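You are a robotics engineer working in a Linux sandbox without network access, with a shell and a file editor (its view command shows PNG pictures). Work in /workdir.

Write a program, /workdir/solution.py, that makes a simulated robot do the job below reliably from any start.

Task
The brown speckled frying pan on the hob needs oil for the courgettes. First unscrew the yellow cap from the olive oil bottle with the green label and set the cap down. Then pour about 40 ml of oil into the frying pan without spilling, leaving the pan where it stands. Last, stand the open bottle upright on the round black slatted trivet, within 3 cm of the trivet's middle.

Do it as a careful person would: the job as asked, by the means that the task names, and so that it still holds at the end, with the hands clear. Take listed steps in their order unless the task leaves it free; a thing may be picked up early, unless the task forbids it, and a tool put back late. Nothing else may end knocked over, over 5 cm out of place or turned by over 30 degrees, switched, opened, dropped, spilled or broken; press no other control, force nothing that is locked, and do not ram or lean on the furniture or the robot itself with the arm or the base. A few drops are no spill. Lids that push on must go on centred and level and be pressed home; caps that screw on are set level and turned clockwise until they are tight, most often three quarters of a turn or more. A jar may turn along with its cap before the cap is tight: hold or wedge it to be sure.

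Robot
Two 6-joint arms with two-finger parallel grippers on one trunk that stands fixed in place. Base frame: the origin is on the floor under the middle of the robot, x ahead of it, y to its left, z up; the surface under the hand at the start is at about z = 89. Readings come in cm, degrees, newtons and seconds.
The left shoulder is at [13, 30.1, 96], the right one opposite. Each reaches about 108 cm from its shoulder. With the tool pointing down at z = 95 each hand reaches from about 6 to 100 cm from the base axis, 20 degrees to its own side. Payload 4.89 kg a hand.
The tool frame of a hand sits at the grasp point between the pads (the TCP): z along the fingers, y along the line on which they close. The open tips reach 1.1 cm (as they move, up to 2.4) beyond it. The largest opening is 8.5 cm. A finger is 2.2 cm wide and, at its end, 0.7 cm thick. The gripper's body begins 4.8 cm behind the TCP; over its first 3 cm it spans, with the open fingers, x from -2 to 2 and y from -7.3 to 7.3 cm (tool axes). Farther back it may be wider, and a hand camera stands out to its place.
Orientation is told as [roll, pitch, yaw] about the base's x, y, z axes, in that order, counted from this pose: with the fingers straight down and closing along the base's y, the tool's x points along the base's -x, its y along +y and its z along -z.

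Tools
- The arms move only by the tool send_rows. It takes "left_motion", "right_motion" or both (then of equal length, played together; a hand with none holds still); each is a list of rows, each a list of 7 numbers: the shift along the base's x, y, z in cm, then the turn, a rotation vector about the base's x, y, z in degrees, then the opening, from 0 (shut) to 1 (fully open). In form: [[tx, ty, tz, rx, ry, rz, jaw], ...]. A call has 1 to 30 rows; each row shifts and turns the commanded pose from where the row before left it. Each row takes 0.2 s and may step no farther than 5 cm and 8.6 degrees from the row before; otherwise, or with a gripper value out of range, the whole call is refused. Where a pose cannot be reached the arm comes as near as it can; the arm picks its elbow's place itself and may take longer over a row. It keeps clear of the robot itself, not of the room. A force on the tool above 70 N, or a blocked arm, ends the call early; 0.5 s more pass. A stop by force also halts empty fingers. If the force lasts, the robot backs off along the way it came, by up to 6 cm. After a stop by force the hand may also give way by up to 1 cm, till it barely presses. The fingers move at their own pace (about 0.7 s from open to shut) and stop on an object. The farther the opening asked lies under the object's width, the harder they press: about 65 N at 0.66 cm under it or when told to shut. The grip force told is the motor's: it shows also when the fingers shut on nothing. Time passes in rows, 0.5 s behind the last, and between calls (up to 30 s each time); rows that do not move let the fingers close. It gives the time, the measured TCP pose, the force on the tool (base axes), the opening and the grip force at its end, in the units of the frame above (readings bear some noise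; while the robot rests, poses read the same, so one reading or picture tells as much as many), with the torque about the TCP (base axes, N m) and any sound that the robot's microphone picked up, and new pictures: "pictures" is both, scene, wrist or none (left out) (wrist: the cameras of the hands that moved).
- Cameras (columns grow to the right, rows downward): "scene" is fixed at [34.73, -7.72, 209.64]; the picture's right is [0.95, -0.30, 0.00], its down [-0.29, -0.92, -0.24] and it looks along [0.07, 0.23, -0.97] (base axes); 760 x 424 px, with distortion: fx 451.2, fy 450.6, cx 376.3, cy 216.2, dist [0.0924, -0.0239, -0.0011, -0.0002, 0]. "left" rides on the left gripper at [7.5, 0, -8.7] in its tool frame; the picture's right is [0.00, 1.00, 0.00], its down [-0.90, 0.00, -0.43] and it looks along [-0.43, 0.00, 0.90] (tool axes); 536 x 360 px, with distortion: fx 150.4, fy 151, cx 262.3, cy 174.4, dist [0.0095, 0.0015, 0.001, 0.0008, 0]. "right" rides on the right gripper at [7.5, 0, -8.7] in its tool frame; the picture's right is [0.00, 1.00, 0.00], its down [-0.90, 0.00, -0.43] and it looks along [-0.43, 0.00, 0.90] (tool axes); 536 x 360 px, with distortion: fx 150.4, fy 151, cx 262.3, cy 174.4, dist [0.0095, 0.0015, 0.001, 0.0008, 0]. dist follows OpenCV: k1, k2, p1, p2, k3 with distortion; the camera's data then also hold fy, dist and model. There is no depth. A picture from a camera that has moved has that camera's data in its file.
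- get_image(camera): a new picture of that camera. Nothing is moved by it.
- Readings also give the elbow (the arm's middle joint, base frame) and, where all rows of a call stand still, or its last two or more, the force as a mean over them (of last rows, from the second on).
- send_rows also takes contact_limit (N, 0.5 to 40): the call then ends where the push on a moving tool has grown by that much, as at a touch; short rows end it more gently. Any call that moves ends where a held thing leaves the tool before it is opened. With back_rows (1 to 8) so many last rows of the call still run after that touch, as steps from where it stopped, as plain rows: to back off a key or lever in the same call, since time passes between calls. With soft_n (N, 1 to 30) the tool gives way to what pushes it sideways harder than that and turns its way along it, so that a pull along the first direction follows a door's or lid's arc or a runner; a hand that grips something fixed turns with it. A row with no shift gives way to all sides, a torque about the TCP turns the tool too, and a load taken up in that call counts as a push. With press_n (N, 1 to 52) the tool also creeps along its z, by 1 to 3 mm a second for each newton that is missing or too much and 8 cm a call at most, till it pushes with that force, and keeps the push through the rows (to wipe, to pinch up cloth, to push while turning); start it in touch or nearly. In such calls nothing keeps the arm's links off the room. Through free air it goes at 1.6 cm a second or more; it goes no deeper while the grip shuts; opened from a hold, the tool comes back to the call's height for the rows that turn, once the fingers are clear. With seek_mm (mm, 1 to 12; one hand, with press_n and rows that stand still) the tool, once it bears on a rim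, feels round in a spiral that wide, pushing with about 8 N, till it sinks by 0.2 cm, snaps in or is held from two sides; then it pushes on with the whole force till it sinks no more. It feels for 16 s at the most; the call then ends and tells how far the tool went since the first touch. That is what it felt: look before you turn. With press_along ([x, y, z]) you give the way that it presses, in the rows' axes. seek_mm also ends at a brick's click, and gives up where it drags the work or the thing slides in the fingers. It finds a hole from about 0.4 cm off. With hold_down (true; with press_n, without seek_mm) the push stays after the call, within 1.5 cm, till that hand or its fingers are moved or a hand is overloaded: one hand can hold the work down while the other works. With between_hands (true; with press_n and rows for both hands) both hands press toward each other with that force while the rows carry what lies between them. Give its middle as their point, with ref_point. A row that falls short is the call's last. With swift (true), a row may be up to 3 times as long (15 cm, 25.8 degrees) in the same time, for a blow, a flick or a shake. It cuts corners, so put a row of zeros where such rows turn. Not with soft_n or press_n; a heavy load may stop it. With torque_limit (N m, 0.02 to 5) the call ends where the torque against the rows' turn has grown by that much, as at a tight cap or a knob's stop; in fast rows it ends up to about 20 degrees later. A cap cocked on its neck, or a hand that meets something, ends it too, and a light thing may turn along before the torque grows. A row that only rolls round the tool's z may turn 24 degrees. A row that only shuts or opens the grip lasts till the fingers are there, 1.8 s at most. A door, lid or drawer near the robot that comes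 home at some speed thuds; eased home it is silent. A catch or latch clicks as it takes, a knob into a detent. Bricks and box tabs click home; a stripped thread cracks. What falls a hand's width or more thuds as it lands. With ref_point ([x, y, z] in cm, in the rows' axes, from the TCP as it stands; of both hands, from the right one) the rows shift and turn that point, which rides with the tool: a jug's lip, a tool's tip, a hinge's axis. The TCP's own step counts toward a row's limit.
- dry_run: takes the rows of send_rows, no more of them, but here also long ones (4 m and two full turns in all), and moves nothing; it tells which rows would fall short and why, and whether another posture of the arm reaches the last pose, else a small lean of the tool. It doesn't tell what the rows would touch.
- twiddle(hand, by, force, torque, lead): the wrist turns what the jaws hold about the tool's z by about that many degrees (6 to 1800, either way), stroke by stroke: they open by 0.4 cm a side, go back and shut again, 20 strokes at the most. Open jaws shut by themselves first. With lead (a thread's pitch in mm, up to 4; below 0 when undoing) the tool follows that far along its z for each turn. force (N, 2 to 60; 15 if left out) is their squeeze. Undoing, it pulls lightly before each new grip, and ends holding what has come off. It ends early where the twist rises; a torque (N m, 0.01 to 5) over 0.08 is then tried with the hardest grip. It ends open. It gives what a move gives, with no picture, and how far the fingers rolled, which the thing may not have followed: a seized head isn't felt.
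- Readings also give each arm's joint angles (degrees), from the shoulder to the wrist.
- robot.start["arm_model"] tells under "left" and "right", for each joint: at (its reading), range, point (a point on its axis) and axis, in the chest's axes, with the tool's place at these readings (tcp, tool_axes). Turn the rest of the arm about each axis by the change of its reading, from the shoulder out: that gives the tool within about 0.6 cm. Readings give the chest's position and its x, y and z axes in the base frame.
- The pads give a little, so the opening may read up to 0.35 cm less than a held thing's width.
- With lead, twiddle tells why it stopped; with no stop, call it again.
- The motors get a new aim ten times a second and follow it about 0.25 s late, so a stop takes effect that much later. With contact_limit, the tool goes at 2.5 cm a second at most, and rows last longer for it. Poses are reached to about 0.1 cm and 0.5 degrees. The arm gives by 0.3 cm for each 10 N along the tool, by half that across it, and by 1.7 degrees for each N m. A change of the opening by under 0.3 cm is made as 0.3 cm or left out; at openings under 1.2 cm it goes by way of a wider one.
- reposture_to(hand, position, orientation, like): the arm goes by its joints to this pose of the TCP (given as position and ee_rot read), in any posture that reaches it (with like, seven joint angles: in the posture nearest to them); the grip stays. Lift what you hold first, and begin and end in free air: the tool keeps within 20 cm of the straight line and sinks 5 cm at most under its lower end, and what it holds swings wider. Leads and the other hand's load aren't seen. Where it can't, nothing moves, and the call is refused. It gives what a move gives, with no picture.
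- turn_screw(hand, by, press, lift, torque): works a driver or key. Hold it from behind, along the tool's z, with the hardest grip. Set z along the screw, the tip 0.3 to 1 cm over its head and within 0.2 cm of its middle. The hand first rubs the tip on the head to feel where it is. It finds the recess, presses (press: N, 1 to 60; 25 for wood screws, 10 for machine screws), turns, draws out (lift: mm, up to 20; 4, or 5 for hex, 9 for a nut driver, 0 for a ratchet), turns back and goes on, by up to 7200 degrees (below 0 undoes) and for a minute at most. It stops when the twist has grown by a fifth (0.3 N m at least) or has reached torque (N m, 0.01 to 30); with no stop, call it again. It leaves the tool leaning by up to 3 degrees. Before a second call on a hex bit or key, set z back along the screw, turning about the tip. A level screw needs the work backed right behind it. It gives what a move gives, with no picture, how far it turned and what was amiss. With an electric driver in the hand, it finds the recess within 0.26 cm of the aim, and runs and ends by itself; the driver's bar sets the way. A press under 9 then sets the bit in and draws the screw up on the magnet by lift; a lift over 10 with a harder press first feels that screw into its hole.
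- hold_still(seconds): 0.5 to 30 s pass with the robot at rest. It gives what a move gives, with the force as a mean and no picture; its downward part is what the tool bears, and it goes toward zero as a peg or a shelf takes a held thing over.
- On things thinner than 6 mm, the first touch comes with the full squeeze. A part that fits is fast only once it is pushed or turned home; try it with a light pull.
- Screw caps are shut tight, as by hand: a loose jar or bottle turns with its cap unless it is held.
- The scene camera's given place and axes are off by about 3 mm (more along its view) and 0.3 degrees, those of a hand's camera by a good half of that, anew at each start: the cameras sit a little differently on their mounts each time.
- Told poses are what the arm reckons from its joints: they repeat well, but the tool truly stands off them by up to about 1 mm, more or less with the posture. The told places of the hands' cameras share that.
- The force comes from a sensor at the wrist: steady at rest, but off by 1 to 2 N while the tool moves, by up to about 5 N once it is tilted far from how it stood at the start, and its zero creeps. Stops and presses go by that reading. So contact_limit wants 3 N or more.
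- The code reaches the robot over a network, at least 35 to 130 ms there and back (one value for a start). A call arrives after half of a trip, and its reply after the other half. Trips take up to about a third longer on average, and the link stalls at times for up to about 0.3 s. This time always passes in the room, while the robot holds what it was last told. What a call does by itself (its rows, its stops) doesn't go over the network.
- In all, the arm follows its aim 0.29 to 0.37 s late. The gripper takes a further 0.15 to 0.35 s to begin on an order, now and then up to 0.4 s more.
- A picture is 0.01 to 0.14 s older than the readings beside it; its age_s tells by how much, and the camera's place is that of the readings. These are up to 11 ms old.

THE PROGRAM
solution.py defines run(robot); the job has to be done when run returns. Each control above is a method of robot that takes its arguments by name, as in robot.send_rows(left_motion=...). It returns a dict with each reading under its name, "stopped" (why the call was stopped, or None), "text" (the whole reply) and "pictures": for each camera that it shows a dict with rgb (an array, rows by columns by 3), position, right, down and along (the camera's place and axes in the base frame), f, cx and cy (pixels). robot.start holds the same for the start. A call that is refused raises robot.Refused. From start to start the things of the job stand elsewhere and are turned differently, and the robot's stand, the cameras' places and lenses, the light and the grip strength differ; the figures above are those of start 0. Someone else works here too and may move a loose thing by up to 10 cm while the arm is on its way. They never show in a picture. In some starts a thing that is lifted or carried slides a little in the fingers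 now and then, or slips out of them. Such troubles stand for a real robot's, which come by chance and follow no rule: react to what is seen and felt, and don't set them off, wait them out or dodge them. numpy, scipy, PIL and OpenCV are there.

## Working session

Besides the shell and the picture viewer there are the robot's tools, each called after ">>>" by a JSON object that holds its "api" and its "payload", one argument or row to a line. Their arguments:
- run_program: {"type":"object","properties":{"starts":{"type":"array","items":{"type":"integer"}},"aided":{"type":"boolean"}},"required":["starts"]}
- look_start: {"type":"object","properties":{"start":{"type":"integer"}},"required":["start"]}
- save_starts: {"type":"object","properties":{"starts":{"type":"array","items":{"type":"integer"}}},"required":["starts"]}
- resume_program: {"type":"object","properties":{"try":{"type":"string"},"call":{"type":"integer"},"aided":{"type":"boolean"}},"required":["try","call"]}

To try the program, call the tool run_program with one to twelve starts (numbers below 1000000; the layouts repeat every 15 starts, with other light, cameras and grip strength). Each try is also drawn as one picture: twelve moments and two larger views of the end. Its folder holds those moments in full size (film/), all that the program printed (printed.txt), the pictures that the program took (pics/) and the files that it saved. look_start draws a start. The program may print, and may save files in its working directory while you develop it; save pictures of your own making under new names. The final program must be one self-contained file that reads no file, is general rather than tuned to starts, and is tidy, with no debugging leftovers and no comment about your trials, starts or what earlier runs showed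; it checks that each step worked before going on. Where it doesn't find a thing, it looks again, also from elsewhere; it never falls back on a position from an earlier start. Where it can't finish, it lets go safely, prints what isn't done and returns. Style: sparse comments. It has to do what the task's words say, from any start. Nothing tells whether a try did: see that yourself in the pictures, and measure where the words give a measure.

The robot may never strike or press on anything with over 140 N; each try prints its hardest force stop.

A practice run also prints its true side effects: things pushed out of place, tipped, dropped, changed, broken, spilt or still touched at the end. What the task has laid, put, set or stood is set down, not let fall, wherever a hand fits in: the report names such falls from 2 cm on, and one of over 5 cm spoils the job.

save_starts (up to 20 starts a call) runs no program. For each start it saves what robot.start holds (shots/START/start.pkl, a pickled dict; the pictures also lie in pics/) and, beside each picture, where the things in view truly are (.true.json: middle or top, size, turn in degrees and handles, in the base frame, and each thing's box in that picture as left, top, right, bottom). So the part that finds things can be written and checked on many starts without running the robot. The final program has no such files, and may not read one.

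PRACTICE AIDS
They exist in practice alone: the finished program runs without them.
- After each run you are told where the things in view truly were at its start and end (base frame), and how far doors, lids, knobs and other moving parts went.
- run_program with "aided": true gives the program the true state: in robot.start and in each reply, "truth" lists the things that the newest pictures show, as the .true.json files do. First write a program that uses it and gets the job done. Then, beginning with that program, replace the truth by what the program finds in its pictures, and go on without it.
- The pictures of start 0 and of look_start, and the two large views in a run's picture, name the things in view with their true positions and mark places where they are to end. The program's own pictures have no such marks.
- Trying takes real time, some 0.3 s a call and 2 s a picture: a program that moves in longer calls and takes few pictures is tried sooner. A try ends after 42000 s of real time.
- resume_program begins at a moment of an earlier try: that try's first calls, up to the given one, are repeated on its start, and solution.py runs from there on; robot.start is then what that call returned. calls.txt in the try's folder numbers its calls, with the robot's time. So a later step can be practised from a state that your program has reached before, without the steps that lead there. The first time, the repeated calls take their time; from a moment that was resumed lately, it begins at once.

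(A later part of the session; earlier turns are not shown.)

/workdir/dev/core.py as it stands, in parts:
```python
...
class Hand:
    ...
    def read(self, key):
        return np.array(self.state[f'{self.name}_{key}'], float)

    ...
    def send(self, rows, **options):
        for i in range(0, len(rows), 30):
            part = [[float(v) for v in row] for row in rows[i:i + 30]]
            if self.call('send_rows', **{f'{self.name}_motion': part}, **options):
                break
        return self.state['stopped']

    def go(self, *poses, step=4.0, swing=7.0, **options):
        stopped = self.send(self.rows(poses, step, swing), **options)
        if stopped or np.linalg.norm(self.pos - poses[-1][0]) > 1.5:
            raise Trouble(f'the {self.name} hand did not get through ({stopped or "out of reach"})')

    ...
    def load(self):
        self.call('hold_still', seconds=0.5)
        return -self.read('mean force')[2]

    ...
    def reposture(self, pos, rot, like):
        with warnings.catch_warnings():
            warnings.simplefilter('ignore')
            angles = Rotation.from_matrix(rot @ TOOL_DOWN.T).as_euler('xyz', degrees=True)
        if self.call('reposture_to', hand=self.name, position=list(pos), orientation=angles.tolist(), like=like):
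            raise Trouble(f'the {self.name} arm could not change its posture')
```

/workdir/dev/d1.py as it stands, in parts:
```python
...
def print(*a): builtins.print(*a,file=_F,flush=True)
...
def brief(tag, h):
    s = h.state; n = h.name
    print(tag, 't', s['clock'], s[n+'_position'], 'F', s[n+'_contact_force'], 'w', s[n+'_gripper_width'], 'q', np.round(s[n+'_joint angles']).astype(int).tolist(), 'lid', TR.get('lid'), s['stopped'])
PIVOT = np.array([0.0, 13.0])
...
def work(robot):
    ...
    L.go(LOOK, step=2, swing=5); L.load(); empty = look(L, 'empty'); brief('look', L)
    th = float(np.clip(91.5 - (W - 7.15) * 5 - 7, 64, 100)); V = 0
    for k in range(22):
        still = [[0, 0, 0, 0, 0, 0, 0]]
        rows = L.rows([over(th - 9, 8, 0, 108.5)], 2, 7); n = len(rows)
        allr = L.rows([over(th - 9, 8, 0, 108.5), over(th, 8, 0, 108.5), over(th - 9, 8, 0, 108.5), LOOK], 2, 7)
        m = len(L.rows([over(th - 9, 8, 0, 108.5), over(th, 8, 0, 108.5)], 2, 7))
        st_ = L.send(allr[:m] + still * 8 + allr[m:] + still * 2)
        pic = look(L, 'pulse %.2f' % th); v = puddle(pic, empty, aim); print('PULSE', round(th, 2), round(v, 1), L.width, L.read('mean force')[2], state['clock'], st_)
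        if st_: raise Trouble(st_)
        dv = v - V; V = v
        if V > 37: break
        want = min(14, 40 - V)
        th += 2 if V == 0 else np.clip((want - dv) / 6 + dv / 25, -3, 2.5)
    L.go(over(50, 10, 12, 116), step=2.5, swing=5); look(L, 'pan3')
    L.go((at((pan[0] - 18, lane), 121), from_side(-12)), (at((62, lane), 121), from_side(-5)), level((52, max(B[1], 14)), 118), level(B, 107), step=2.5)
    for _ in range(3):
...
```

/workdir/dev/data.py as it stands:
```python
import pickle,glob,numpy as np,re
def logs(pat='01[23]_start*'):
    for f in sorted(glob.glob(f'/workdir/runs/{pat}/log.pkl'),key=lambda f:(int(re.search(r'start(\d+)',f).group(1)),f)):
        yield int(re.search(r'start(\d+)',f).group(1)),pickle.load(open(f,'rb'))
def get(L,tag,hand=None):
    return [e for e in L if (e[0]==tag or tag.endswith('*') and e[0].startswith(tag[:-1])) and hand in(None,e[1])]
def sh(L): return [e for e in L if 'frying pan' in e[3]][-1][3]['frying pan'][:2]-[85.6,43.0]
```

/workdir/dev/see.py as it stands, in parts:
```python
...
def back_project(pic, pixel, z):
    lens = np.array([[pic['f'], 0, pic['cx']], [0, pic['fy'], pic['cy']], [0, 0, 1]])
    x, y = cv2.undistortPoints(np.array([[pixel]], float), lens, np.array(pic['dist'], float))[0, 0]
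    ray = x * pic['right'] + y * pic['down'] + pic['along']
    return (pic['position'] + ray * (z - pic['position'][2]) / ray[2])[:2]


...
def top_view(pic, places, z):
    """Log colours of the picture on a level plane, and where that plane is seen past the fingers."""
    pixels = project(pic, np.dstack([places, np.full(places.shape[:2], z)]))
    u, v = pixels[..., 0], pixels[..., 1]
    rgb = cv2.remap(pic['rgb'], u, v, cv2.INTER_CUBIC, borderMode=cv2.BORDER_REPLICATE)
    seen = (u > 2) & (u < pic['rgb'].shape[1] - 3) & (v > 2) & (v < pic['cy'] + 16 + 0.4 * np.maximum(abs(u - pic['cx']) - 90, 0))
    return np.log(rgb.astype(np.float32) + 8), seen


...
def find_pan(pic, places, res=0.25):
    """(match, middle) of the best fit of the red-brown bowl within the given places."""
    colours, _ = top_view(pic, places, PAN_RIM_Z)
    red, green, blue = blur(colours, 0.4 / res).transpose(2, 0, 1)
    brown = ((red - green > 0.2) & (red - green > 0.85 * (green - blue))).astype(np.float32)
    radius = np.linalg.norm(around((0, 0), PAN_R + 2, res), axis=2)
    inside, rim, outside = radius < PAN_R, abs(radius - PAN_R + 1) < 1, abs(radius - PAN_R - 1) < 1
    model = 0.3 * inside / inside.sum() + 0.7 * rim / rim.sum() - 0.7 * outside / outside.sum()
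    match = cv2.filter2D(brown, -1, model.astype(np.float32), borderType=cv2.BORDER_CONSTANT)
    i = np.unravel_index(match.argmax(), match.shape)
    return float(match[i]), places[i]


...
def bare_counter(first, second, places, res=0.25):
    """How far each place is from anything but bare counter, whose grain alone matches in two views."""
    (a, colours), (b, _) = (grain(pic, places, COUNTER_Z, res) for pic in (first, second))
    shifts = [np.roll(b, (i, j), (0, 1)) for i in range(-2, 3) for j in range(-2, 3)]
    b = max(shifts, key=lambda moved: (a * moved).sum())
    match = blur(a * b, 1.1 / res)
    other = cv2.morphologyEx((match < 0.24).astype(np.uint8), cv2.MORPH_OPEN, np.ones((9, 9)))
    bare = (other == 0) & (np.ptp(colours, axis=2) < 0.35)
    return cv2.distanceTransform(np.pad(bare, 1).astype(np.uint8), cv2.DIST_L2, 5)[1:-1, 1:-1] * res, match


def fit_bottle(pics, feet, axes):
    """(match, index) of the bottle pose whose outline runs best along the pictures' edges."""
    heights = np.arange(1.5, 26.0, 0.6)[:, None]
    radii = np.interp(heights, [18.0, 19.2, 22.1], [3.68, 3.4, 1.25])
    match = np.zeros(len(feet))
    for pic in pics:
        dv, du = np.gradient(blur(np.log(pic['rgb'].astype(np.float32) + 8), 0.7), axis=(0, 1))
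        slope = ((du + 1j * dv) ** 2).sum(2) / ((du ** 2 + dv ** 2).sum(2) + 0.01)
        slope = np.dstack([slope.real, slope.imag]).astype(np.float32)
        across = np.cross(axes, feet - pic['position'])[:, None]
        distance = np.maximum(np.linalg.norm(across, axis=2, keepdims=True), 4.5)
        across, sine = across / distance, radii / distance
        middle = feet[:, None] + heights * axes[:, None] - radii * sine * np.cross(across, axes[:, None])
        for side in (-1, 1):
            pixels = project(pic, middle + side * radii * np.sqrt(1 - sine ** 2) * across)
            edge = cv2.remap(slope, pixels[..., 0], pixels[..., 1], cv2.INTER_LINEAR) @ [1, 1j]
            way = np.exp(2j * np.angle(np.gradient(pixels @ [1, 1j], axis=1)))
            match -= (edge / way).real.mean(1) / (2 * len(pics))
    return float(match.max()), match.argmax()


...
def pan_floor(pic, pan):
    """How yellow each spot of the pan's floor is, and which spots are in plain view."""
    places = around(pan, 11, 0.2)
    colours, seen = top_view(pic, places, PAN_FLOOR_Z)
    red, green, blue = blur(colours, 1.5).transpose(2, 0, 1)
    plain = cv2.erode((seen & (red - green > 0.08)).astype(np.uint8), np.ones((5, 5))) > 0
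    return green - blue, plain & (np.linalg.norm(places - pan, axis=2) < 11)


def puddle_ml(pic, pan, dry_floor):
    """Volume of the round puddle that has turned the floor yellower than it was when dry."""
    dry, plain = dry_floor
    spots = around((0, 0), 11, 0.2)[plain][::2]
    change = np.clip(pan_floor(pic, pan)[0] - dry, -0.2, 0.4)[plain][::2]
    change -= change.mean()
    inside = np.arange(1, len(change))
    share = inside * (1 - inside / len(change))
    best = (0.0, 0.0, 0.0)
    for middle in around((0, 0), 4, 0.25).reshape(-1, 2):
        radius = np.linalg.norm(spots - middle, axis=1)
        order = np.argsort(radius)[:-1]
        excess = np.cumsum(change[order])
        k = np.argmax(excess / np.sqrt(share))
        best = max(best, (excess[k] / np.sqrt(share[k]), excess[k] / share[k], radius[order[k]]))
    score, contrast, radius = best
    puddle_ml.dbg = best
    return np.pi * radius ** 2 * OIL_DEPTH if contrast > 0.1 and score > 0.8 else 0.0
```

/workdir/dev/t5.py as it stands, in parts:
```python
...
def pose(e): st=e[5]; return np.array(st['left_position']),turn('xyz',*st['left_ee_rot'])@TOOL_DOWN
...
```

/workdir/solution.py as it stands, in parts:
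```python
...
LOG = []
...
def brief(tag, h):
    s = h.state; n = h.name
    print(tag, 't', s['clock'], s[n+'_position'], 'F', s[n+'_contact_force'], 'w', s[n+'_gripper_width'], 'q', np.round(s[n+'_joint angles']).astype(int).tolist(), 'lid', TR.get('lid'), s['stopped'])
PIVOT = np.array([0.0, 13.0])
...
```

```bash
cd /workdir/dev; cat > head.py <<'E'
"""Open the olive oil, pour 40 ml into the frying pan and stand the bottle on the trivet.

The left hand holds the bottle and pours; the right hand unscrews the cap and watches.
Lengths are in cm, angles in degrees, forces in N.
"""
import warnings
from itertools import combinations

import cv2
import numpy as np
from scipy.spatial.transform import Rotation

COUNTER_Z = 89.0
BOTTLE_H, GRIP_HEIGHT = 27.8, 11.0
CAP_R, CAP_H, CAP_TOP_Z = 1.55, 2.2, COUNTER_Z + 28.1
TRIVET_R, TRIVET_Z, SLAT_PITCH = 9.0, COUNTER_Z + 1.8, 2.04
PAN_R, PAN_RIM_Z, PAN_FLOOR_Z = 14.15, COUNTER_Z + 9.5, COUNTER_Z + 5.2

WANTED_ML = 40.0
PUDDLE_DEPTH = 0.31
PULSE_ML = 2.4  # one tip of the bottle gives this times the square of its angle past the onset of flow
ML_PER_DEGREE = 33.0  # the onset moves on by one degree for this much oil gone

UP = np.array([0.0, 0.0, 1.0])
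TOOL_DOWN = np.diag([-1.0, 1.0, -1.0])
TOOL_LEVEL = np.array([[0.0, 0.0, 1.0], [0.0, -1.0, 0.0], [1.0, 0.0, 0.0]])
SWING_CENTRE = np.array([0.0, 13.0])  # the level left hand points away from here
RIGHT_ARM_FOOT = np.array([6.0, -42.0])
SIDE_POSTURE = [37, -12, 0, 99, -4, -107, 0]


class Trouble(Exception):
    pass


# Geometry

def turn(axes, *angles):
    return Rotation.from_euler(axes, angles if len(angles) > 1 else angles[0], degrees=True).as_matrix()


def at(xy, z):
    return np.array([xy[0], xy[1], z], float)


def gap(a, b):
    return np.linalg.norm(np.asarray(a)[..., :2] - np.asarray(b)[..., :2], axis=-1)


def grid(xs, ys, res=0.25):
    return np.stack(np.meshgrid(np.arange(*xs, res), np.arange(*ys, res), indexing='ij'), -1)


def around(xy, reach, res=0.25):
    return grid((-reach, reach + res / 2), (-reach, reach + res / 2), res) + xy[:2]


def from_above(xy, z, yaw=0.0, pitch=0.0, roll=0.0):
    return at(xy, z), turn('ZYX', yaw, pitch, roll) @ TOOL_DOWN


def from_side(xy, z, yaw, pitch=0.0, tilt=0.0):
    return at(xy, z), turn('ZYX', yaw, pitch, -tilt) @ TOOL_LEVEL


def facing(xy, z, back=0.0):
    dx, dy = xy[:2] - SWING_CENTRE
    pos, rot = from_side(xy, z, np.degrees(np.arctan2(dy, dx)))
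    return pos - back * rot[:, 2], rot


def tipped(pan, z, tilt, back=0.0, pitch=0.0):
    """The left hand's pose that has the bottle's mouth over the pan, or that far short of it."""
    pos, rot = from_side(pan, z, -12, pitch, tilt)
    return at(pos - back * rot[:, 2] - (BOTTLE_H - GRIP_HEIGHT) * rot[:, 0], z), rot


def in_reach_of_both(xy):
    return (gap(xy, RIGHT_ARM_FOOT) < 71) & (gap(xy, SWING_CENTRE) > 38) & (abs(xy[..., 1] - 7) < 10)


# Pictures

def project(pic, points):
    q = (np.asarray(points, float) - pic['position']) @ np.array([pic['right'], pic['down'], pic['along']]).T
    depth = np.maximum(q[..., 2], 1e-3)
    x, y = q[..., 0] / depth, q[..., 1] / depth
    k1, k2, p1, p2, k3 = pic['dist']
    r2 = np.minimum(x * x + y * y, 9.0)
    gain = 1 + r2 * (k1 + r2 * (k2 + r2 * k3))
    u = x * gain + 2 * p1 * x * y + p2 * (r2 + 2 * x * x)
    v = y * gain + p1 * (r2 + 2 * y * y) + 2 * p2 * x * y
    pixels = np.stack([pic['f'] * u + pic['cx'], pic['fy'] * v + pic['cy']], -1)
    pixels[(q[..., 2] < 1) | (r2 > 6)] = -1e4
    return pixels.astype(np.float32)


def back_project(pic, pixel, z):
    lens = np.array([[pic['f'], 0, pic['cx']], [0, pic['fy'], pic['cy']], [0, 0, 1]])
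    x, y = cv2.undistortPoints(np.array([[pixel]], float), lens, pic['dist'])[0, 0]
    ray = x * pic['right'] + y * pic['down'] + pic['along']
    return (pic['position'] + ray * (z - pic['position'][2]) / ray[2])[:2]


def top_view(pic, places, z):
    """Log colours of the picture on a level plane, and where that plane is seen past the fingers."""
    pixels = project(pic, np.dstack([places, np.full(places.shape[:2], z)]))
    u, v = pixels[..., 0], pixels[..., 1]
    rgb = cv2.remap(pic['rgb'], u, v, cv2.INTER_CUBIC, borderMode=cv2.BORDER_REPLICATE)
    fingers = pic['cy'] + 16 + 0.4 * np.maximum(abs(u - pic['cx']) - 90, 0)
    seen = (u > 2) & (u < pic['rgb'].shape[1] - 3) & (v > 2) & (v < fingers)
    return np.log(rgb.astype(np.float32) + 8), seen


def blur(image, sigma):
    return cv2.GaussianBlur(image.astype(np.float32), (0, 0), sigma)


def detail(image):
    return blur(image, 1) - blur(image, 8)


def best_of(finds):
    return max(finds, key=lambda find: find[0], default=(0.0, None))


def outline(pixels):
    hull = cv2.convexHull(pixels.astype(np.float32))
    m = cv2.moments(hull)
    return hull, m['m00'], np.array([m['m10'], m['m01']]) / max(m['m00'], 1e-6)


def find_caps(pic, top_z=CAP_TOP_Z):
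    """(overlap, place) of each yellow blob, fitted with a cap whose top is at that height."""
    red, green, blue = np.log(blur(pic['rgb'], 0.7) + 8).transpose(2, 0, 1)
    yellow = (green - blue > 0.4) & (red - green > -0.03) & (red - green < 0.7 * (green - blue) - 0.04)
    yellow = cv2.morphologyEx(yellow.astype(np.uint8), cv2.MORPH_CLOSE, np.ones((3, 3)))
    angles = np.radians(np.arange(0, 360, 10))
    rim = CAP_R * np.column_stack([np.cos(angles), np.sin(angles)])
    finds = []
    for contour in cv2.findContours(yellow, cv2.RETR_EXTERNAL, cv2.CHAIN_APPROX_NONE)[0]:
        blob, area, middle = outline(contour[:, 0])
        if area < 12 or cv2.contourArea(contour) < 0.6 * area:
            continue
        xy = target = back_project(pic, middle, top_z - CAP_H / 2)
        if gap(xy, pic['position']) > 3 * (pic['position'][2] - top_z):
            continue
        for _ in range(3):
            points = [at(p, z) for p in xy + rim for z in (top_z, top_z - CAP_H)]
            model, model_area, model_middle = outline(project(pic, points))
            xy = xy + target - back_project(pic, model_middle, top_z - CAP_H / 2)
        shared = cv2.intersectConvexConvex(blob, model)[0]
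        finds.append((shared / (area + model_area - shared), xy))
    return finds


def cap_near(pic, xy, reach=14.0, top_z=CAP_TOP_Z):
    overlap, place = best_of(find for find in find_caps(pic, top_z) if gap(find[1], xy) < reach)
    return place if overlap > 0.6 else None


def cap_in_two(pics):
    """(overlap, place) of the cap that two of the pictures agree on."""
    return best_of(((a[0] + b[0]) / 2, (a[1] + b[1]) / 2)
                   for one, other in combinations(map(find_caps, pics), 2)
                   for a in one for b in other if gap(a[1], b[1]) < 2)


def find_trivet(pic):
    """(match, middle) of the best fit of a slatted disc on the counter."""
    places = grid((15, 72), (-40, 60))
    colours, seen = top_view(pic, places, TRIVET_Z)
    patch = around((0, 0), 11)
    radius, half = gap(patch, (0, 0)), len(patch) // 2
    image = np.pad(np.tanh(detail(colours.mean(2)) / 0.2) * seen, half)
    finds = []
    for way in np.radians(np.arange(0, 180, 4)):
        slots = (np.cos(2 * np.pi * patch @ [np.cos(way), np.sin(way)] / SLAT_PITCH) < 0) & (radius < TRIVET_R - 0.9)
        model = detail(-1.0 * slots - 0.5 * (radius < TRIVET_R)) * (radius < 11)
        match = cv2.matchTemplate(image, model, cv2.TM_CCORR) / np.abs(model).sum()
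        finds.append((match.max(), places.reshape(-1, 2)[match.argmax()]))
    return best_of(finds)


def trivet_stayed(before, after, trivet):
    """Compares the trivet's right-hand side, which the bottle does not hide."""
    places = around(trivet, 11)
    side = (gap(places, trivet) < TRIVET_R + 1) & (places[..., 1] < trivet[1] - 4)
    a, b = (detail(top_view(pic, places, TRIVET_Z)[0].mean(2))[side] for pic in (before, after))
    return np.corrcoef(a, b)[0, 1] > 0.6


def find_pan(pic, places):
    """(match, middle) of the best fit of the red-brown bowl within the given places."""
    red, green, blue = blur(top_view(pic, places, PAN_RIM_Z)[0], 1.6).transpose(2, 0, 1)
    brown = ((red - green > 0.2) & (red - green > 0.85 * (green - blue))).astype(np.float32)
    radius = gap(around((0, 0), PAN_R + 2), (0, 0))
    inside, rim, outside = radius < PAN_R, abs(radius - PAN_R + 1) < 1, abs(radius - PAN_R - 1) < 1
    model = 0.3 * inside / inside.sum() + 0.7 * rim / rim.sum() - 0.7 * outside / outside.sum()
    match = cv2.filter2D(brown, -1, model.astype(np.float32), borderType=cv2.BORDER_CONSTANT)
    return match.max(), places.reshape(-1, 2)[match.argmax()]


def grain(pic, places):
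    colours, seen = top_view(pic, places, COUNTER_Z)
    smooth = blur(colours.mean(2), 1.4)
    along, across = (smooth - cv2.blur(smooth, size) for size in ((7, 1), (1, 7)))
    strength = np.sqrt(blur(0.7 * along ** 2 + 0.3 * across ** 2, 2.8) + 0.008 ** 2)
    return along / strength * seen, blur(colours, 1.6)


def clearance(first, second, places):
    """How far each place is from anything but bare counter, whose grain alone matches in two views."""
    (a, colours), (b, _) = grain(first, places), grain(second, places)
    b = max((np.roll(b, (i, j), (0, 1)) for i in range(-2, 3) for j in range(-2, 3)), key=lambda c: (a * c).sum())
    other = cv2.morphologyEx((blur(a * b, 4.4) < 0.24).astype(np.uint8), cv2.MORPH_OPEN, np.ones((9, 9)))
    bare = (other == 0) & (np.ptp(colours, axis=2) < 0.35)
    return cv2.distanceTransform(np.pad(bare, 1).astype(np.uint8), cv2.DIST_L2, 5)[1:-1, 1:-1] * 0.25


def fit_bottle(pics, feet, axes):
    """(match, index) of the bottle pose whose outline runs best along the pictures' edges."""
    heights = np.arange(1.5, 26.0, 0.6)[:, None]
    radii = np.interp(heights, [18.0, 19.2, 22.1], [3.68, 3.4, 1.25])
    match = np.zeros(len(feet))
    for pic in pics:
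        dv, du = np.gradient(blur(np.log(pic['rgb'].astype(np.float32) + 8), 0.7), axis=(0, 1))
        slope = ((du + 1j * dv) ** 2).sum(2) / ((du ** 2 + dv ** 2).sum(2) + 0.01)
        slope = np.dstack([slope.real, slope.imag]).astype(np.float32)
        across = np.cross(axes, feet - pic['position'])[:, None]
        distance = np.maximum(np.linalg.norm(across, axis=2, keepdims=True), 4.5)
        across, sine = across / distance, radii / distance
        middle = feet[:, None] + heights * axes[:, None] - radii * sine * np.cross(across, axes[:, None])
        for side in (-1, 1):
            pixels = project(pic, middle + side * radii * np.sqrt(1 - sine ** 2) * across)
            edge = cv2.remap(slope, pixels[..., 0], pixels[..., 1], cv2.INTER_LINEAR) @ [1, 1j]
            way = np.exp(2j * np.angle(np.gradient(pixels @ [1, 1j], axis=1)))
            match -= (edge / way).real.mean(1) / (2 * len(pics))
    return match.max(), match.argmax()


def find_standing_bottle(pics, near, foot_z):
    feet = np.array([at(xy, foot_z) for xy in around(near, 11, 0.2).reshape(-1, 2)])
    match, best = fit_bottle(pics, feet, np.tile(UP, (len(feet), 1)))
    return match, feet[best, :2]


def find_held_bottle(pics, pos, rot):
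    """The bottle's lean about the closing axis and its foot, in the frame of the hand that holds it."""
    choices = np.meshgrid(np.arange(-20, 21), np.arange(-0.6, 0.7, 0.2), np.arange(-2, 5.1, 0.4))
    lean, outward, slide = (values.ravel() for values in choices)
    axes = np.column_stack([np.cos(np.radians(lean)), 0 * lean, -np.sin(np.radians(lean))])
    feet = np.outer(outward, [0, 0, 1]) - (GRIP_HEIGHT + slide)[:, None] * axes
    best = fit_bottle(pics, pos + feet @ rot.T, axes @ rot.T)[1]
    return lean[best], feet[best]


def pan_floor(pic, pan):
    """How yellow each spot of the pan's floor is, and which spots are in plain view."""
    places = around(pan, 11, 0.2)
    colours, seen = top_view(pic, places, PAN_FLOOR_Z)
    red, green, blue = blur(colours, 1.5).transpose(2, 0, 1)
    plain = cv2.erode((seen & (red - green > 0.08)).astype(np.uint8), np.ones((5, 5))) > 0
    return green - blue, plain & (gap(places, pan) < 11)


def puddle_ml(pic, pan, dry_floor):
    """Volume of the round puddle that has turned the floor yellower than it was when dry."""
    dry, plain = dry_floor
    spots = around((0, 0), 11, 0.2)[plain][::2]
    change = np.clip(pan_floor(pic, pan)[0] - dry, -0.2, 0.4)[plain][::2]
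    change -= change.mean()
    count = np.arange(1, len(change))
    share = count * (1 - count / len(change))
    finds = []
    for middle in around((0, 0), 5).reshape(-1, 2):
        radii = gap(spots, middle)
        order = np.argsort(radii)[:-1]
        excess = np.cumsum(change[order])
        k = np.argmax(excess / np.sqrt(share))
        finds.append((excess[k] / np.sqrt(share[k]), excess[k] / share[k], radii[order[k]]))
    score, contrast, radius = max(finds)
    return np.pi * radius ** 2 * PUDDLE_DEPTH if score > 0.8 and contrast > 0.1 else 0.0


# Motion

class Hand:
    def __init__(self, robot, name, readings):
        self.robot, self.name, self.readings = robot, name, readings
        self.jaw, self.tare = 1.0, 0.0

    def read(self, key):
        return np.array(self.readings[f'{self.name}_{key}'], float)

    @property
    def pos(self):
        return self.read('position')

    @property
    def rot(self):
        return turn('xyz', *self.read('ee_rot')) @ TOOL_DOWN

    def call(self, tool, **args):
        self.readings.update(getattr(self.robot, tool)(**args))
        return self.readings['stopped']

    def rows(self, poses, step=4.0):
        rows, last_pos, last_rot = [], self.pos, self.rot
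        for pos, rot in poses:
            shift = pos - last_pos
            spin = Rotation.from_matrix(rot @ last_rot.T).as_rotvec(degrees=True)
            n = int(np.ceil(max(1, np.linalg.norm(shift) / step, np.linalg.norm(spin) / 7)))
            rows += [[*(shift / n).tolist(), *(spin / n).tolist(), self.jaw]] * n
            last_pos, last_rot = pos, rot
        return rows

    def move(self, *poses, step=4.0, **options):
        """Goes through the poses and tells why it stopped early, if it did."""
        rows = self.rows(poses, step)
        for i in range(0, len(rows), 30):
            stopped = self.call('send_rows', **{f'{self.name}_motion': rows[i:i + 30]}, **options)
            if stopped:
                return stopped
        return 'out of reach' if np.linalg.norm(self.pos - poses[-1][0]) > 1.5 else None

    def go(self, *poses, **options):
        stopped = self.move(*poses, **options)
        if stopped:
            raise Trouble(f'the {self.name} hand did not get through ({stopped})')

    def raised(self, height):
        return self.pos + height * UP, self.rot

    def lower(self, z, force):
        self.move((at(self.pos, z), self.rot), step=0.3, contact_limit=force)

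    def grip(self, jaw):
        self.jaw = jaw
        self.call('send_rows', **{f'{self.name}_motion': [[0, 0, 0, 0, 0, 0, jaw]]})

    def shut_on(self, width):
        self.grip(0.0)
        return abs(self.read('gripper_width') - width) < 0.5

    def load(self):
        self.call('hold_still', seconds=0.5)
        return -self.read('mean force')[2]

    def take(self, width):
        self.tare = self.load()
        return self.shut_on(width)

    def bears_bottle(self):
        return self.load() - self.tare > 3.5

    def lift_bottle(self, height):
        return not self.move(self.raised(height), step=0.8) and self.bears_bottle()

    def look(self, pose=None):
        if pose:
            self.go(pose)
        pic = dict(self.robot.get_image(camera=self.name)['pictures'][self.name])
        pic.update({key: np.array(pic[key], float) for key in ('position', 'right', 'down', 'along', 'dist')})
        return pic

    def reposture(self, pose, like):
        with warnings.catch_warnings():
            warnings.simplefilter('ignore')
            angles = Rotation.from_matrix(pose[1] @ TOOL_DOWN.T).as_euler('xyz', degrees=True)
        if self.call('reposture_to', hand=self.name, position=pose[0].tolist(), orientation=angles.tolist(), like=like):
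            raise Trouble(f'the {self.name} arm could not change its posture')
E
cat > t9.py <<'E'
from data import logs,get,sh; from head import *
import time
def P(e):
    p=dict(e[2]); p['dist']=np.array(p['dist'],float); return p
G=grid((18,68),(-42,38))
for s,L in logs():
    t=time.time()
    pics=[P(get(L,k)[0]) for k in('s1','s2','s3')]; tr=get(L,'hover')[0][3]
    m,c=cap_in_two(pics); false=best_of(((a[0]+b[0])/2,0) for one,other in combinations(map(find_caps,pics),2) for a in one for b in other if gap(a[1],b[1])<2 and gap(a[1],tr['lid'])>3)[0]
    mt,T=best_of(map(find_trivet,pics)); cl=clearance(pics[1],pics[2],G)
    def spot(wish,ok,cm=5):
        f=ok&(cl>cm)&(gap(G,T)>14.3); sp=G[f]; return (sp[np.argmin(gap(sp,wish))],int(f.sum()/16)) if f.any() else (None,0)
    st,n=spot((47,9),in_reach_of_both(G)); cp,n2=spot((42,-20),(gap(G,st)>16)&(G[...,1]<st[1]-14))
    cor=''
    if get(L,'triv1'):
        pl=around(T,11); side=(gap(pl,T)<10)&(pl[...,1]<T[1]-4); f=lambda e,d=0:detail(top_view(P(e),pl+d,TRIVET_Z)[0].mean(2))[side]
        a=f(get(L,'triv1')[0]); cor=np.round([np.corrcoef(a,f(e))[0,1] for e in(get(L,'triv2')[0],get(L,'end','right')[0])]+[max(np.corrcoef(a,f(get(L,'triv2')[0],np.array(d)))[0,1] for d in((2,0),(0,-2),(0,2),(3,3),(-4,0)))],2)
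    print(s,sh(L).round(),'cap',round(m,2),round(float(gap(c,tr['lid'])),1),'false',round(false,2),'T',round(float(mt),2),T,'st',st,n,'cp',cp,n2,cor,round(time.time()-t,1))
E
python3 t9.py
```

```text
1 [10.  0.] cap 0.81 0.3 false 0.35 T 0.39 [50.   -0.25] st [45.25 13.25] 50 cp [ 42. -20.] 338 [0.99 0.98 0.39] 0.3
2 [0. 0.] cap 0.81 0.2 false 0.42 T 0.45 [ 39.   -12.75] st [45.75  8.25] 133 cp [ 45.   -25.75] 144 [0.94 0.92 0.37] 0.3
3 [5. 0.] cap 0.85 0.4 false 0.54 T 0.51 [41.75 -6.25] st [47.  9.] 119 cp [ 42.   -20.75] 220  0.3
4 [0. 5.] cap 0.83 0.9 false 0.0 T 0.39 [42.75 17.25] st [46.5   3.25] 68 cp [ 42.  -19.5] 316 [-0.11 -0.12  0.1 ] 0.3
5 [5. 0.] cap 0.78 0.5 false 0.41 T 0.59 [38.25 -5.  ] st [47.  9.] 81 cp [ 42. -20.] 266 [0.96 0.89 0.57] 0.3
6 [5. 0.] cap 0.76 0.3 false 0.53 T 0.35 [46.5 -5. ] st [46.5  9.5] 51 cp [ 42. -20.] 253 [0.96 0.93 0.39] 0.3
7 [5. 0.] cap 0.84 0.2 false 0.52 T 0.49 [38.25 -7.75] st [47.  9.] 164 cp [ 42.   -21.75] 212 [0.97 0.97 0.51] 0.3
8 [0. 5.] cap 0.89 0.5 false 0.0 T 0.47 [43.25 -2.5 ] st [46.5 11.5] 44 cp [ 42. -20.] 293 [0.98 0.97 0.25] 0.3
9 [10.  0.] cap 0.89 0.3 false 0.56 T 0.55 [51.   2.5] st [44. 15.] 31 cp [ 42. -20.] 397 [0.97 0.97 0.36] 0.3
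10 [5. 5.] cap 0.84 0.4 false 0.39 T 0.56 [40.25 -2.5 ] st [47.25 10.  ] 79 cp [ 42.   -19.25] 248 [0.98 0.97 0.53] 0.3
11 [10.  0.] cap 0.82 0.6 false 0.35 T 0.56 [52.75 -1.75] st [46.25 11.  ] 95 cp [ 42. -20.] 341 [0.98 0.97 0.21] 0.3
12 [5. 0.] cap 0.9 0.1 false 0.38 T 0.52 [ 47.5  -10.75] st [47.  9.] 192 cp [ 40.5  -23.25] 172 [0.99 0.96 0.4 ] 0.3
13 [10.  5.] cap 0.87 0.1 false 0.34 T 0.54 [52.   2.5] st [43.5 14. ] 43 cp [ 42. -20.] 362 [0.99 0.98 0.48] 0.3
14 [0. 0.] cap 0.89 0.1 false 0.41 T 0.5 [34.25 -4.5 ] st [45.75  9.  ] 81 cp [ 42. -20.] 270 [0.92 0.93 0.52] 0.4
```

```bash
cd /workdir/dev
sed -i 's/\[0, 1\] > 0.6$/[0, 1] > 0.72/' head.py
cat > job.py <<'E'


# The job

PARKED = from_above((38, -36), 128)
HIGH_DOWNWARD, HIGH_LEVEL = from_above((38, 10), 130), from_side((45, 5), 130, -20)
COUNTER = grid((18, 68), (-42, 38))


class Job:
    def __init__(self, robot):
        readings = dict(robot.start)
        self.left, self.right = Hand(robot, 'left', readings), Hand(robot, 'right', readings)
        self.bottle = self.trivet = self.pan = self.room = None
        self.undone = ['unscrew the cap and set it down', 'pour the oil', 'stand the bottle on the trivet']

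    def work(self):
        self.survey()
        self.hold_bottle()
        for step in (self.open_bottle, self.pour, self.stand_on_trivet):
            step()
            self.undone.pop(0)

    def search(self, what, hand, poses, find, good, pics=()):
        """Takes pictures from one pose after another till the thing is found in them."""
        pics, poses = list(pics), list(poses)
        while True:
            match, place = find(pics)
            if match > good:
                return place
            if not poses:
                raise Trouble(f'{what} was not found')
            pics.append(hand.look(poses.pop(0)))

    def search_bottle(self, pics=()):
        poses = [from_above(xy, 133) for xy in ((45, 22), (50, 36), (38, 30), (40, 8), (52, 4))]
        self.bottle = self.search('the bottle', self.left, poses, cap_in_two, 0.65, pics)

    def survey(self):
        self.right.go(PARKED)
        pics = [self.left.look(from_above((43, 32), 133))]
        hob = grid((50, 130), (-25, 70))
        poses = [from_above(xy, 129, pitch=-35) for xy in ((62, 30), (68, 24), (62, 12))]
        self.pan = self.search('the pan', self.left, poses, lambda ps: best_of(find_pan(p, hob) for p in ps), 0.42)
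        pics += [self.left.look(from_above((43, y), 133)) for y in (15, 0)]
        self.room = clearance(pics[1], pics[2], COUNTER)
        poses = [from_above(xy, 128) for xy in ((48, 5), (42, -8), (48, 22))]
        self.trivet = self.search('the trivet', self.left, poses, lambda ps: best_of(map(find_trivet, ps)), 0.26, pics)
        self.search_bottle(pics)

    def free_spot(self, wish, allowed):
        for margin in (5.0, 4.3):
            spots = COUNTER[allowed & (self.room > margin) & (gap(COUNTER, self.trivet) > TRIVET_R + margin)]
            if len(spots):
                return spots[np.argmin(gap(spots, wish))]
        raise Trouble('no free spot was found on the counter')

    def reach_cap(self, hand, guess, z, top_z=CAP_TOP_Z):
        """Brings the open fingers down round the cap, following it if it has moved."""
        hand.jaw = 1.0
        for _ in range(5):
            cap = cap_near(hand.look(from_above(guess, top_z + 10, 90)), guess, top_z=top_z)
            if cap is None:
                return False
            if gap(cap, guess) < 1.5:
                blocked = hand.move(from_above(cap, z + 6, 90), from_above(cap, z, 90), step=2, contact_limit=8)
                if not blocked and cap_near(hand.look(), cap, 0.7, top_z) is not None:
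                    return True
                hand.go(from_above(hand.pos, top_z + 10, 90))
            guess = cap
        return False

    def fetch_bottle(self):
        """Carries the shut bottle by its cap, just above the counter, to where both hands can work on it."""
        left, z = self.left, CAP_TOP_Z - 0.8
        for _ in range(5):
            if self.reach_cap(left, self.bottle, z):
                match, trivet = find_trivet(self.right.look(PARKED))
                if match > 0.26:
                    self.trivet = trivet
                spot = self.free_spot((47, 9), in_reach_of_both(COUNTER))
                passes_trivet = gap(np.linspace(left.pos[:2], spot, 30), self.trivet).min() < TRIVET_R + 4.8
                height = 3.3 if passes_trivet else 1.8
                carried = (left.take(3.2) and left.lift_bottle(height)
                           and not left.move(from_above(spot, z + height), step=1.2))
                if left.bears_bottle():
                    left.lower(z - 1.5, 9)
                left.grip(1.0)
                left.go(left.raised(11))
                if carried:
                    self.bottle = left.pos[:2]
                    return
            self.search_bottle()
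        raise Trouble('the bottle could not be fetched')

    def way_behind(self):
        z = COUNTER_Z + GRIP_HEIGHT
        beside, corner = self.bottle + [-2, -15], self.bottle + [-10, -10]
        return [facing(beside, 124), facing(beside, z), facing(corner, z), facing(self.bottle, z, back=10)]

    def aim_at_bottle(self, foot_z):
        left = self.left
        too_near = max(gap(left.pos, SWING_CENTRE) + 10 - gap(self.bottle, SWING_CENTRE), 0)
        left.go((left.pos - too_near * left.rot[:, 2], left.rot), facing(self.bottle, foot_z + GRIP_HEIGHT, back=10))

    def take_body(self, foot_z):
        self.aim_at_bottle(foot_z)
        blocked = self.left.move(facing(self.bottle, foot_z + GRIP_HEIGHT), step=1, contact_limit=4)
        if not blocked and self.left.take(7.45):
            return True
        self.release_body()
        return False

    def release_body(self):
        left = self.left
        if left.jaw == 0 and left.bears_bottle():
            left.lower(COUNTER_Z + GRIP_HEIGHT - 2, 6)
        left.grip(1.0)
        left.move(facing(left.pos, left.pos[2], back=10), step=1.5)

    def see_cap(self, pose):
        """Checks from the right hand that the shut bottle stands where both hands reach it."""
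        cap = cap_near(self.right.look(pose), self.bottle)
        if cap is not None:
            self.bottle = cap
        return cap is not None and gap(cap, RIGHT_ARM_FOOT) < 73 and gap(cap, SWING_CENTRE) > 36 and cap[1] > -5

    def hold_bottle(self):
        left = self.left
        for _ in range(3):
            self.fetch_bottle()
            left.go(HIGH_DOWNWARD)
            downward_posture = left.read('joint angles').tolist()
            left.reposture(HIGH_LEVEL, SIDE_POSTURE)
            if self.see_cap(from_above((44, -32), 130, roll=30)):
                high, low, *rest = self.way_behind()
                left.go(high)
                left.go(low, step=2, contact_limit=10)
                left.go(*rest, step=2.5)
                for _ in range(4):
                    guess = self.bottle
                    if not self.see_cap(from_above(guess, CAP_TOP_Z + 10, 90)):
                        break
                    if gap(guess, self.bottle) < 1.5 and self.take_body(COUNTER_Z):
                        return
                self.right.go(PARKED)
                self.aim_at_bottle(COUNTER_Z)
                left.go(*self.way_behind()[::-1], HIGH_LEVEL, step=2.5)
            left.reposture(HIGH_DOWNWARD, downward_posture)
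            self.search_bottle()
        raise Trouble('the bottle could not be gripped')

    def lift_cap(self):
        right, z = self.right, self.right.pos[2]
        right.jaw = 0.0
        right.move(right.raised(4), step=1, contact_limit=15)
        if right.shut_on(3.2) and right.pos[2] > z + 3:
            return True
        right.grip(1.0)
        return False

    def unscrew(self):
        for _ in range(3):
            told = self.right.call('twiddle', hand='right', by=-900, force=60, torque=2.5, lead=-3)
            if told:
                return 'come off' in told
        return False

    def set_cap_down(self):
        right = self.right
        allowed = (gap(COUNTER, self.bottle) > 16) & (COUNTER[..., 1] < self.bottle[1] - 14)
        for _ in range(4):
            spot = self.free_spot((42, -20), allowed)
            lost = right.move(from_above(spot, right.pos[2], 90), from_above(spot, COUNTER_Z + 9, 90))
            if not lost:
                right.lower(COUNTER_Z + 0.5, 4)
            if not right.shut_on(3.2):
                right.grip(1.0)
                return False
            if right.pos[2] < COUNTER_Z + 3.7:
                right.grip(0.6)
                right.go(from_above(spot, COUNTER_Z + 14, 90))
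                right.jaw = 1.0
                return True
            right.go(from_above(right.pos, COUNTER_Z + 16, 90))
            allowed &= gap(COUNTER, spot) > 6
        raise Trouble('the cap could not be set down')

    def pick_up_cap(self):
        """Looks for a cap that has left the fingers and takes it from the counter, if the hand fits there."""
        right, top_z = self.right, COUNTER_Z + 2
        for offset in ([2, -12], [2, -28]):
            pic = right.look(from_above(self.bottle + offset, 127))
            cap = cap_near(pic, self.bottle + offset, 35, top_z)
            if cap is not None and cap[1] < self.bottle[1] - 14 and gap(cap, COUNTER[self.room > 3]).min() < 1:
                right.go(from_above(cap, 127, 90))
                return self.reach_cap(right, cap, top_z + 0.7, top_z) and right.shut_on(3.2) and self.lift_cap()
        return False

    def open_bottle(self):
        right, came_off = self.right, False
        for _ in range(5):
            if self.reach_cap(right, self.bottle, CAP_TOP_Z - 0.3):
                loose = self.unscrew()
                came_off |= loose
                held = loose and self.lift_cap()
            elif came_off:
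                held = self.pick_up_cap()
                if not held:
                    print('The cap slipped from the fingers and could not be picked up again.')
                    break
            else:
                held = False
            if held and self.set_cap_down():
                break
            right.go(from_above(right.pos, CAP_TOP_Z + 10, 90))
        else:
            raise Trouble('the cap could not be taken off')
        right.jaw = 1.0
        right.go(from_above(right.pos, 126, 90), PARKED)

    def see_standing_bottle(self, foot_z):
        def find(pics):
            return find_standing_bottle([from_behind, pics[-1]], self.bottle, foot_z) if pics else (0, None)

        from_behind = self.left.look()
        poses = [from_above(self.bottle + offset, 124, roll=15) for offset in ([4, -25], [12, -24], [-2, -28])]
        self.bottle = self.search('the upright bottle', self.right, poses, find, 0.39)

    def raise_bottle(self, foot_z):
        """Lifts the bottle, gripping it anew whenever its weight does not come along."""
        left = self.left
        for _ in range(5):
            if left.jaw == 0 or self.take_body(foot_z):
                if left.lift_bottle(2) and left.lift_bottle(6):
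                    return
                self.release_body()
            self.see_standing_bottle(foot_z)
        raise Trouble('the bottle could not be lifted')

    def way_to_pan(self):
        lane = self.pan[1] - 15
        return [facing(np.array([52, 14]), 118), from_side((62, lane), 121, -5),
                from_side((self.pan[0] - 18, lane), 121, -12)]

    def look_into_pan(self):
        """A picture from the tipped hand, with the pan where it is reckoned to be."""
        for _ in range(4):
            pic = self.left.look(tipped(self.pan, 116, 50, back=13, pitch=8))
            match, pan = find_pan(pic, around(self.pan, 30))
            if match < 0.4:
                self.left.go(self.way_to_pan()[-1])
                match, pan = find_pan(self.left.look(tipped(self.pan, 121, 35, back=22, pitch=15)), around(self.pan, 30))
            elif gap(pan, self.pan) < 2.5:
                return pic
            if match > 0.4:
                self.pan = pan
        raise Trouble('the pan was not found under the bottle')

    def tip_once(self, tilt):
        short, full = tipped(self.pan, 108.5, tilt - 9), tipped(self.pan, 108.5, tilt)
        self.left.go(short, *[full] * 9, short, tipped(self.pan, 116, 50, back=13, pitch=8), step=2.5)

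    def pour(self):
        """Pours in short tips of the bottle and sizes each one by what the puddle shows of the last."""
        left = self.left
        self.raise_bottle(COUNTER_Z)
        tilt = 84 - 6 * max(left.load() - left.tare - 8.3, 0)
        left.go(*self.way_to_pan(), step=2.5)
        dry_floor = pan_floor(self.look_into_pan(), self.pan)
        poured = 0.0
        for _ in range(30):
            self.tip_once(tilt)
            fresh = max(puddle_ml(self.look_into_pan(), self.pan, dry_floor) - poured, 0)
            poured += fresh
            missing = WANTED_ML - poured
            if missing < 2:
                print(f'Poured about {poured:.0f} ml.')
                left.go(*self.way_to_pan()[::-1], step=2.5)
                return
            if fresh > 0.8:
                portion = missing if missing < 10 else min(0.65 * missing, 20)
                tilt += fresh / ML_PER_DEGREE + np.sqrt(portion / PULSE_ML) - np.sqrt(fresh / PULSE_ML)
            else:
                tilt += 0.8 if poured else 2
            if tilt > 102:
                break
        raise Trouble(f'only about {poured:.0f} ml were seen in the pan')

    def see_trivet(self):
        """The right hand's pose and picture from close beside the trivet."""
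        for offset in ([4, -25], [4, -25], [10, -14], [4, -25], [4, -34], [4, -25]):
            pose = from_above(self.trivet + offset, 124, roll=15)
            pic = self.right.look(pose)
            match, trivet = find_trivet(pic)
            if match > 0.26:
                moved, self.trivet = gap(trivet, self.trivet), trivet
                if moved < 3 and offset == [4, -25]:
                    return pose, pic
        raise Trouble('the trivet was not found')

    def stand_on_trivet(self):
        left = self.left
        for _ in range(4):
            watching, before = self.see_trivet()
            left.go(facing(self.trivet, TRIVET_Z + GRIP_HEIGHT + 7), step=2)
            pics = [self.right.look(), left.look()]
            if trivet_stayed(before, pics[0], self.trivet):
                lean, foot = find_held_bottle(pics, left.pos, left.rot)
                upright = left.rot @ turn('Y', -lean)
                left.go((at(self.trivet, TRIVET_Z + 3) - upright @ foot, upright), step=1, contact_limit=8)
                self.bottle = self.trivet
                self.release_body()
                self.see_standing_bottle(TRIVET_Z)
                off = gap(self.bottle, self.trivet)
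                if off < 1.7 and trivet_stayed(before, self.right.look(watching), self.trivet):
                    print(f'The bottle stands about {off:.1f} cm from the middle of the trivet.')
                    return
                self.raise_bottle(TRIVET_Z)
            left.go(self.way_to_pan()[0], step=2)
        raise Trouble('the bottle did not come to stand in the middle of the trivet')

    def let_go(self):
        """Sets down what the hands still hold."""
        left, right = self.left, self.right
        if right.jaw == 0:
            if right.pos[2] > CAP_TOP_Z + 2 or gap(right.pos, self.bottle) > 5:
                right.move(from_above(right.pos + [0, -20, 0] * (gap(right.pos, self.bottle) < 5), right.pos[2], 90))
                right.lower(COUNTER_Z + 0.5, 4)
            right.grip(1.0)
        right.move(from_above(right.pos, 128, 90))
        if left.jaw == 0:
            if left.pos[0] > 60:
                left.move(*self.way_to_pan()[::-1], step=2.5)
            if left.pos[2] > TRIVET_Z + GRIP_HEIGHT + 3:
                left.move(facing(self.bottle, TRIVET_Z + GRIP_HEIGHT + 6), step=2)
            self.release_body()


def run(robot):
    job = Job(robot)
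    try:
        job.work()
    except (Trouble, robot.Refused) as trouble:
        print(f'Stopped: {trouble}. Not done: {"; ".join(job.undone)}.')
        try:
            job.let_go()
        except robot.Refused as refusal:
            print(f'Could not let go: {refusal}')
E
python3 - <<'E'
s=open('/workdir/dev/job.py').read()
s=s.replace("""            if right.pos[2] > CAP_TOP_Z + 2 or gap(right.pos, self.bottle) > 5:
                right.move(from_above(right.pos + [0, -20, 0] * (gap(right.pos, self.bottle) < 5), right.pos[2], 90))
                right.lower(COUNTER_Z + 0.5, 4)
            right.grip(1.0)
        right.move(from_above(right.pos, 128, 90))
""","""            right.lower(COUNTER_Z + 0.5, 4)
            right.grip(1.0)
        right.move(right.raised(128 - right.pos[2]))
""")
open('/workdir/dev/job.py','w').write(s)
E
cat head.py job.py > ../solution.py; cd ..; python3 -c "import solution"; python3 -m pyflakes solution.py 2>&1 | head; awk 'length>120' solution.py; wc -l solution.py
```

```text
python3.13: No module named pyflakes
                match, pan = find_pan(self.left.look(tipped(self.pan, 121, 35, back=22, pitch=15)), around(self.pan, 30))
719 solution.py
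```

```bash
cd /workdir/dev; python3 - <<'E'
s=open('job.py').read()
def rep(a,b):
    global s
    assert s.count(a)==1,a
    s=s.replace(a,b)
rep("""            lost = right.move(from_above(spot, right.pos[2], 90), from_above(spot, COUNTER_Z + 9, 90))
            if not lost:
""","""            z = max(right.pos[2], COUNTER_Z + 16)
            way = (at(right.pos, z), right.rot), from_above(spot, z, 90), from_above(spot, COUNTER_Z + 9, 90)
            if not right.move(*way):
""")
rep("""                right.go(from_above(spot, COUNTER_Z + 14, 90))
                right.jaw = 1.0
                return True
            right.go(from_above(right.pos, COUNTER_Z + 16, 90))
""","""                return cap_near(right.look(from_above(spot, COUNTER_Z + 14, 90)), spot, 8, COUNTER_Z + 2) is not None
""")
rep("""                match, pan = find_pan(self.left.look(tipped(self.pan, 121, 35, back=22, pitch=15)), around(self.pan, 30))
""","""                pic = self.left.look(tipped(self.pan, 121, 35, back=22, pitch=15))
                match, pan = find_pan(pic, around(self.pan, 30))
""")
rep("""        dry_floor = pan_floor(""","""        self.pan = find_pan(self.look_into_pan(), around(self.pan, 30))[1]
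        dry_floor = pan_floor(""")
open('job.py','w').write(s)
E
cat > dbg.py <<'E'


# ---- dev only
_run = run
def run(robot):
    import builtins, traceback, pickle
    F = open('notes.txt', 'w'); LOG = []
    def note(*a): builtins.print(*a, file=F, flush=True)
    g = globals()
    def wrap(name):
        f = g[name]
        def w(*a, **k):
            r = f(*a, **k); note('  ', name, r if name != 'find_held_bottle' else r); return r
        g[name] = w
    for n in ('cap_near', 'cap_in_two', 'find_trivet', 'trivet_stayed', 'find_pan', 'find_standing_bottle', 'find_held_bottle', 'puddle_ml'): wrap(n)
    np.set_printoptions(precision=2, suppress=True, legacy='1.25')
    call = Hand.call
    def c(self, tool, **a):
        r = call(self, tool, **a); s = self.readings; n = self.name
        note(s['clock'], n, tool, s[n + '_position'], s[n + '_ee_rot'], 'F', s.get(n + '_mean force') if tool == 'hold_still' else s[n + '_contact_force'], 'w', s[n + '_gripper_width'], (r or '')[:70]); return r
    Hand.call = c
    look = Hand.look
    def l(self, pose=None):
        p = look(self, pose); LOG.append((str(self.readings['clock']), self.name, p)); return p
    Hand.look = l
    tip = Job.tip_once
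    def t(self, tilt): note('TIP', tilt); tip(self, tilt)
    Job.tip_once = t
    try: _run(robot)
    except Exception: builtins.print(traceback.format_exc()[-900:])
    pickle.dump(LOG, open('log.pkl', 'wb'))
E
cat head.py job.py dbg.py > ../solution.py; cd ..; python3 -c "import solution"
```

```text
(no output)
```

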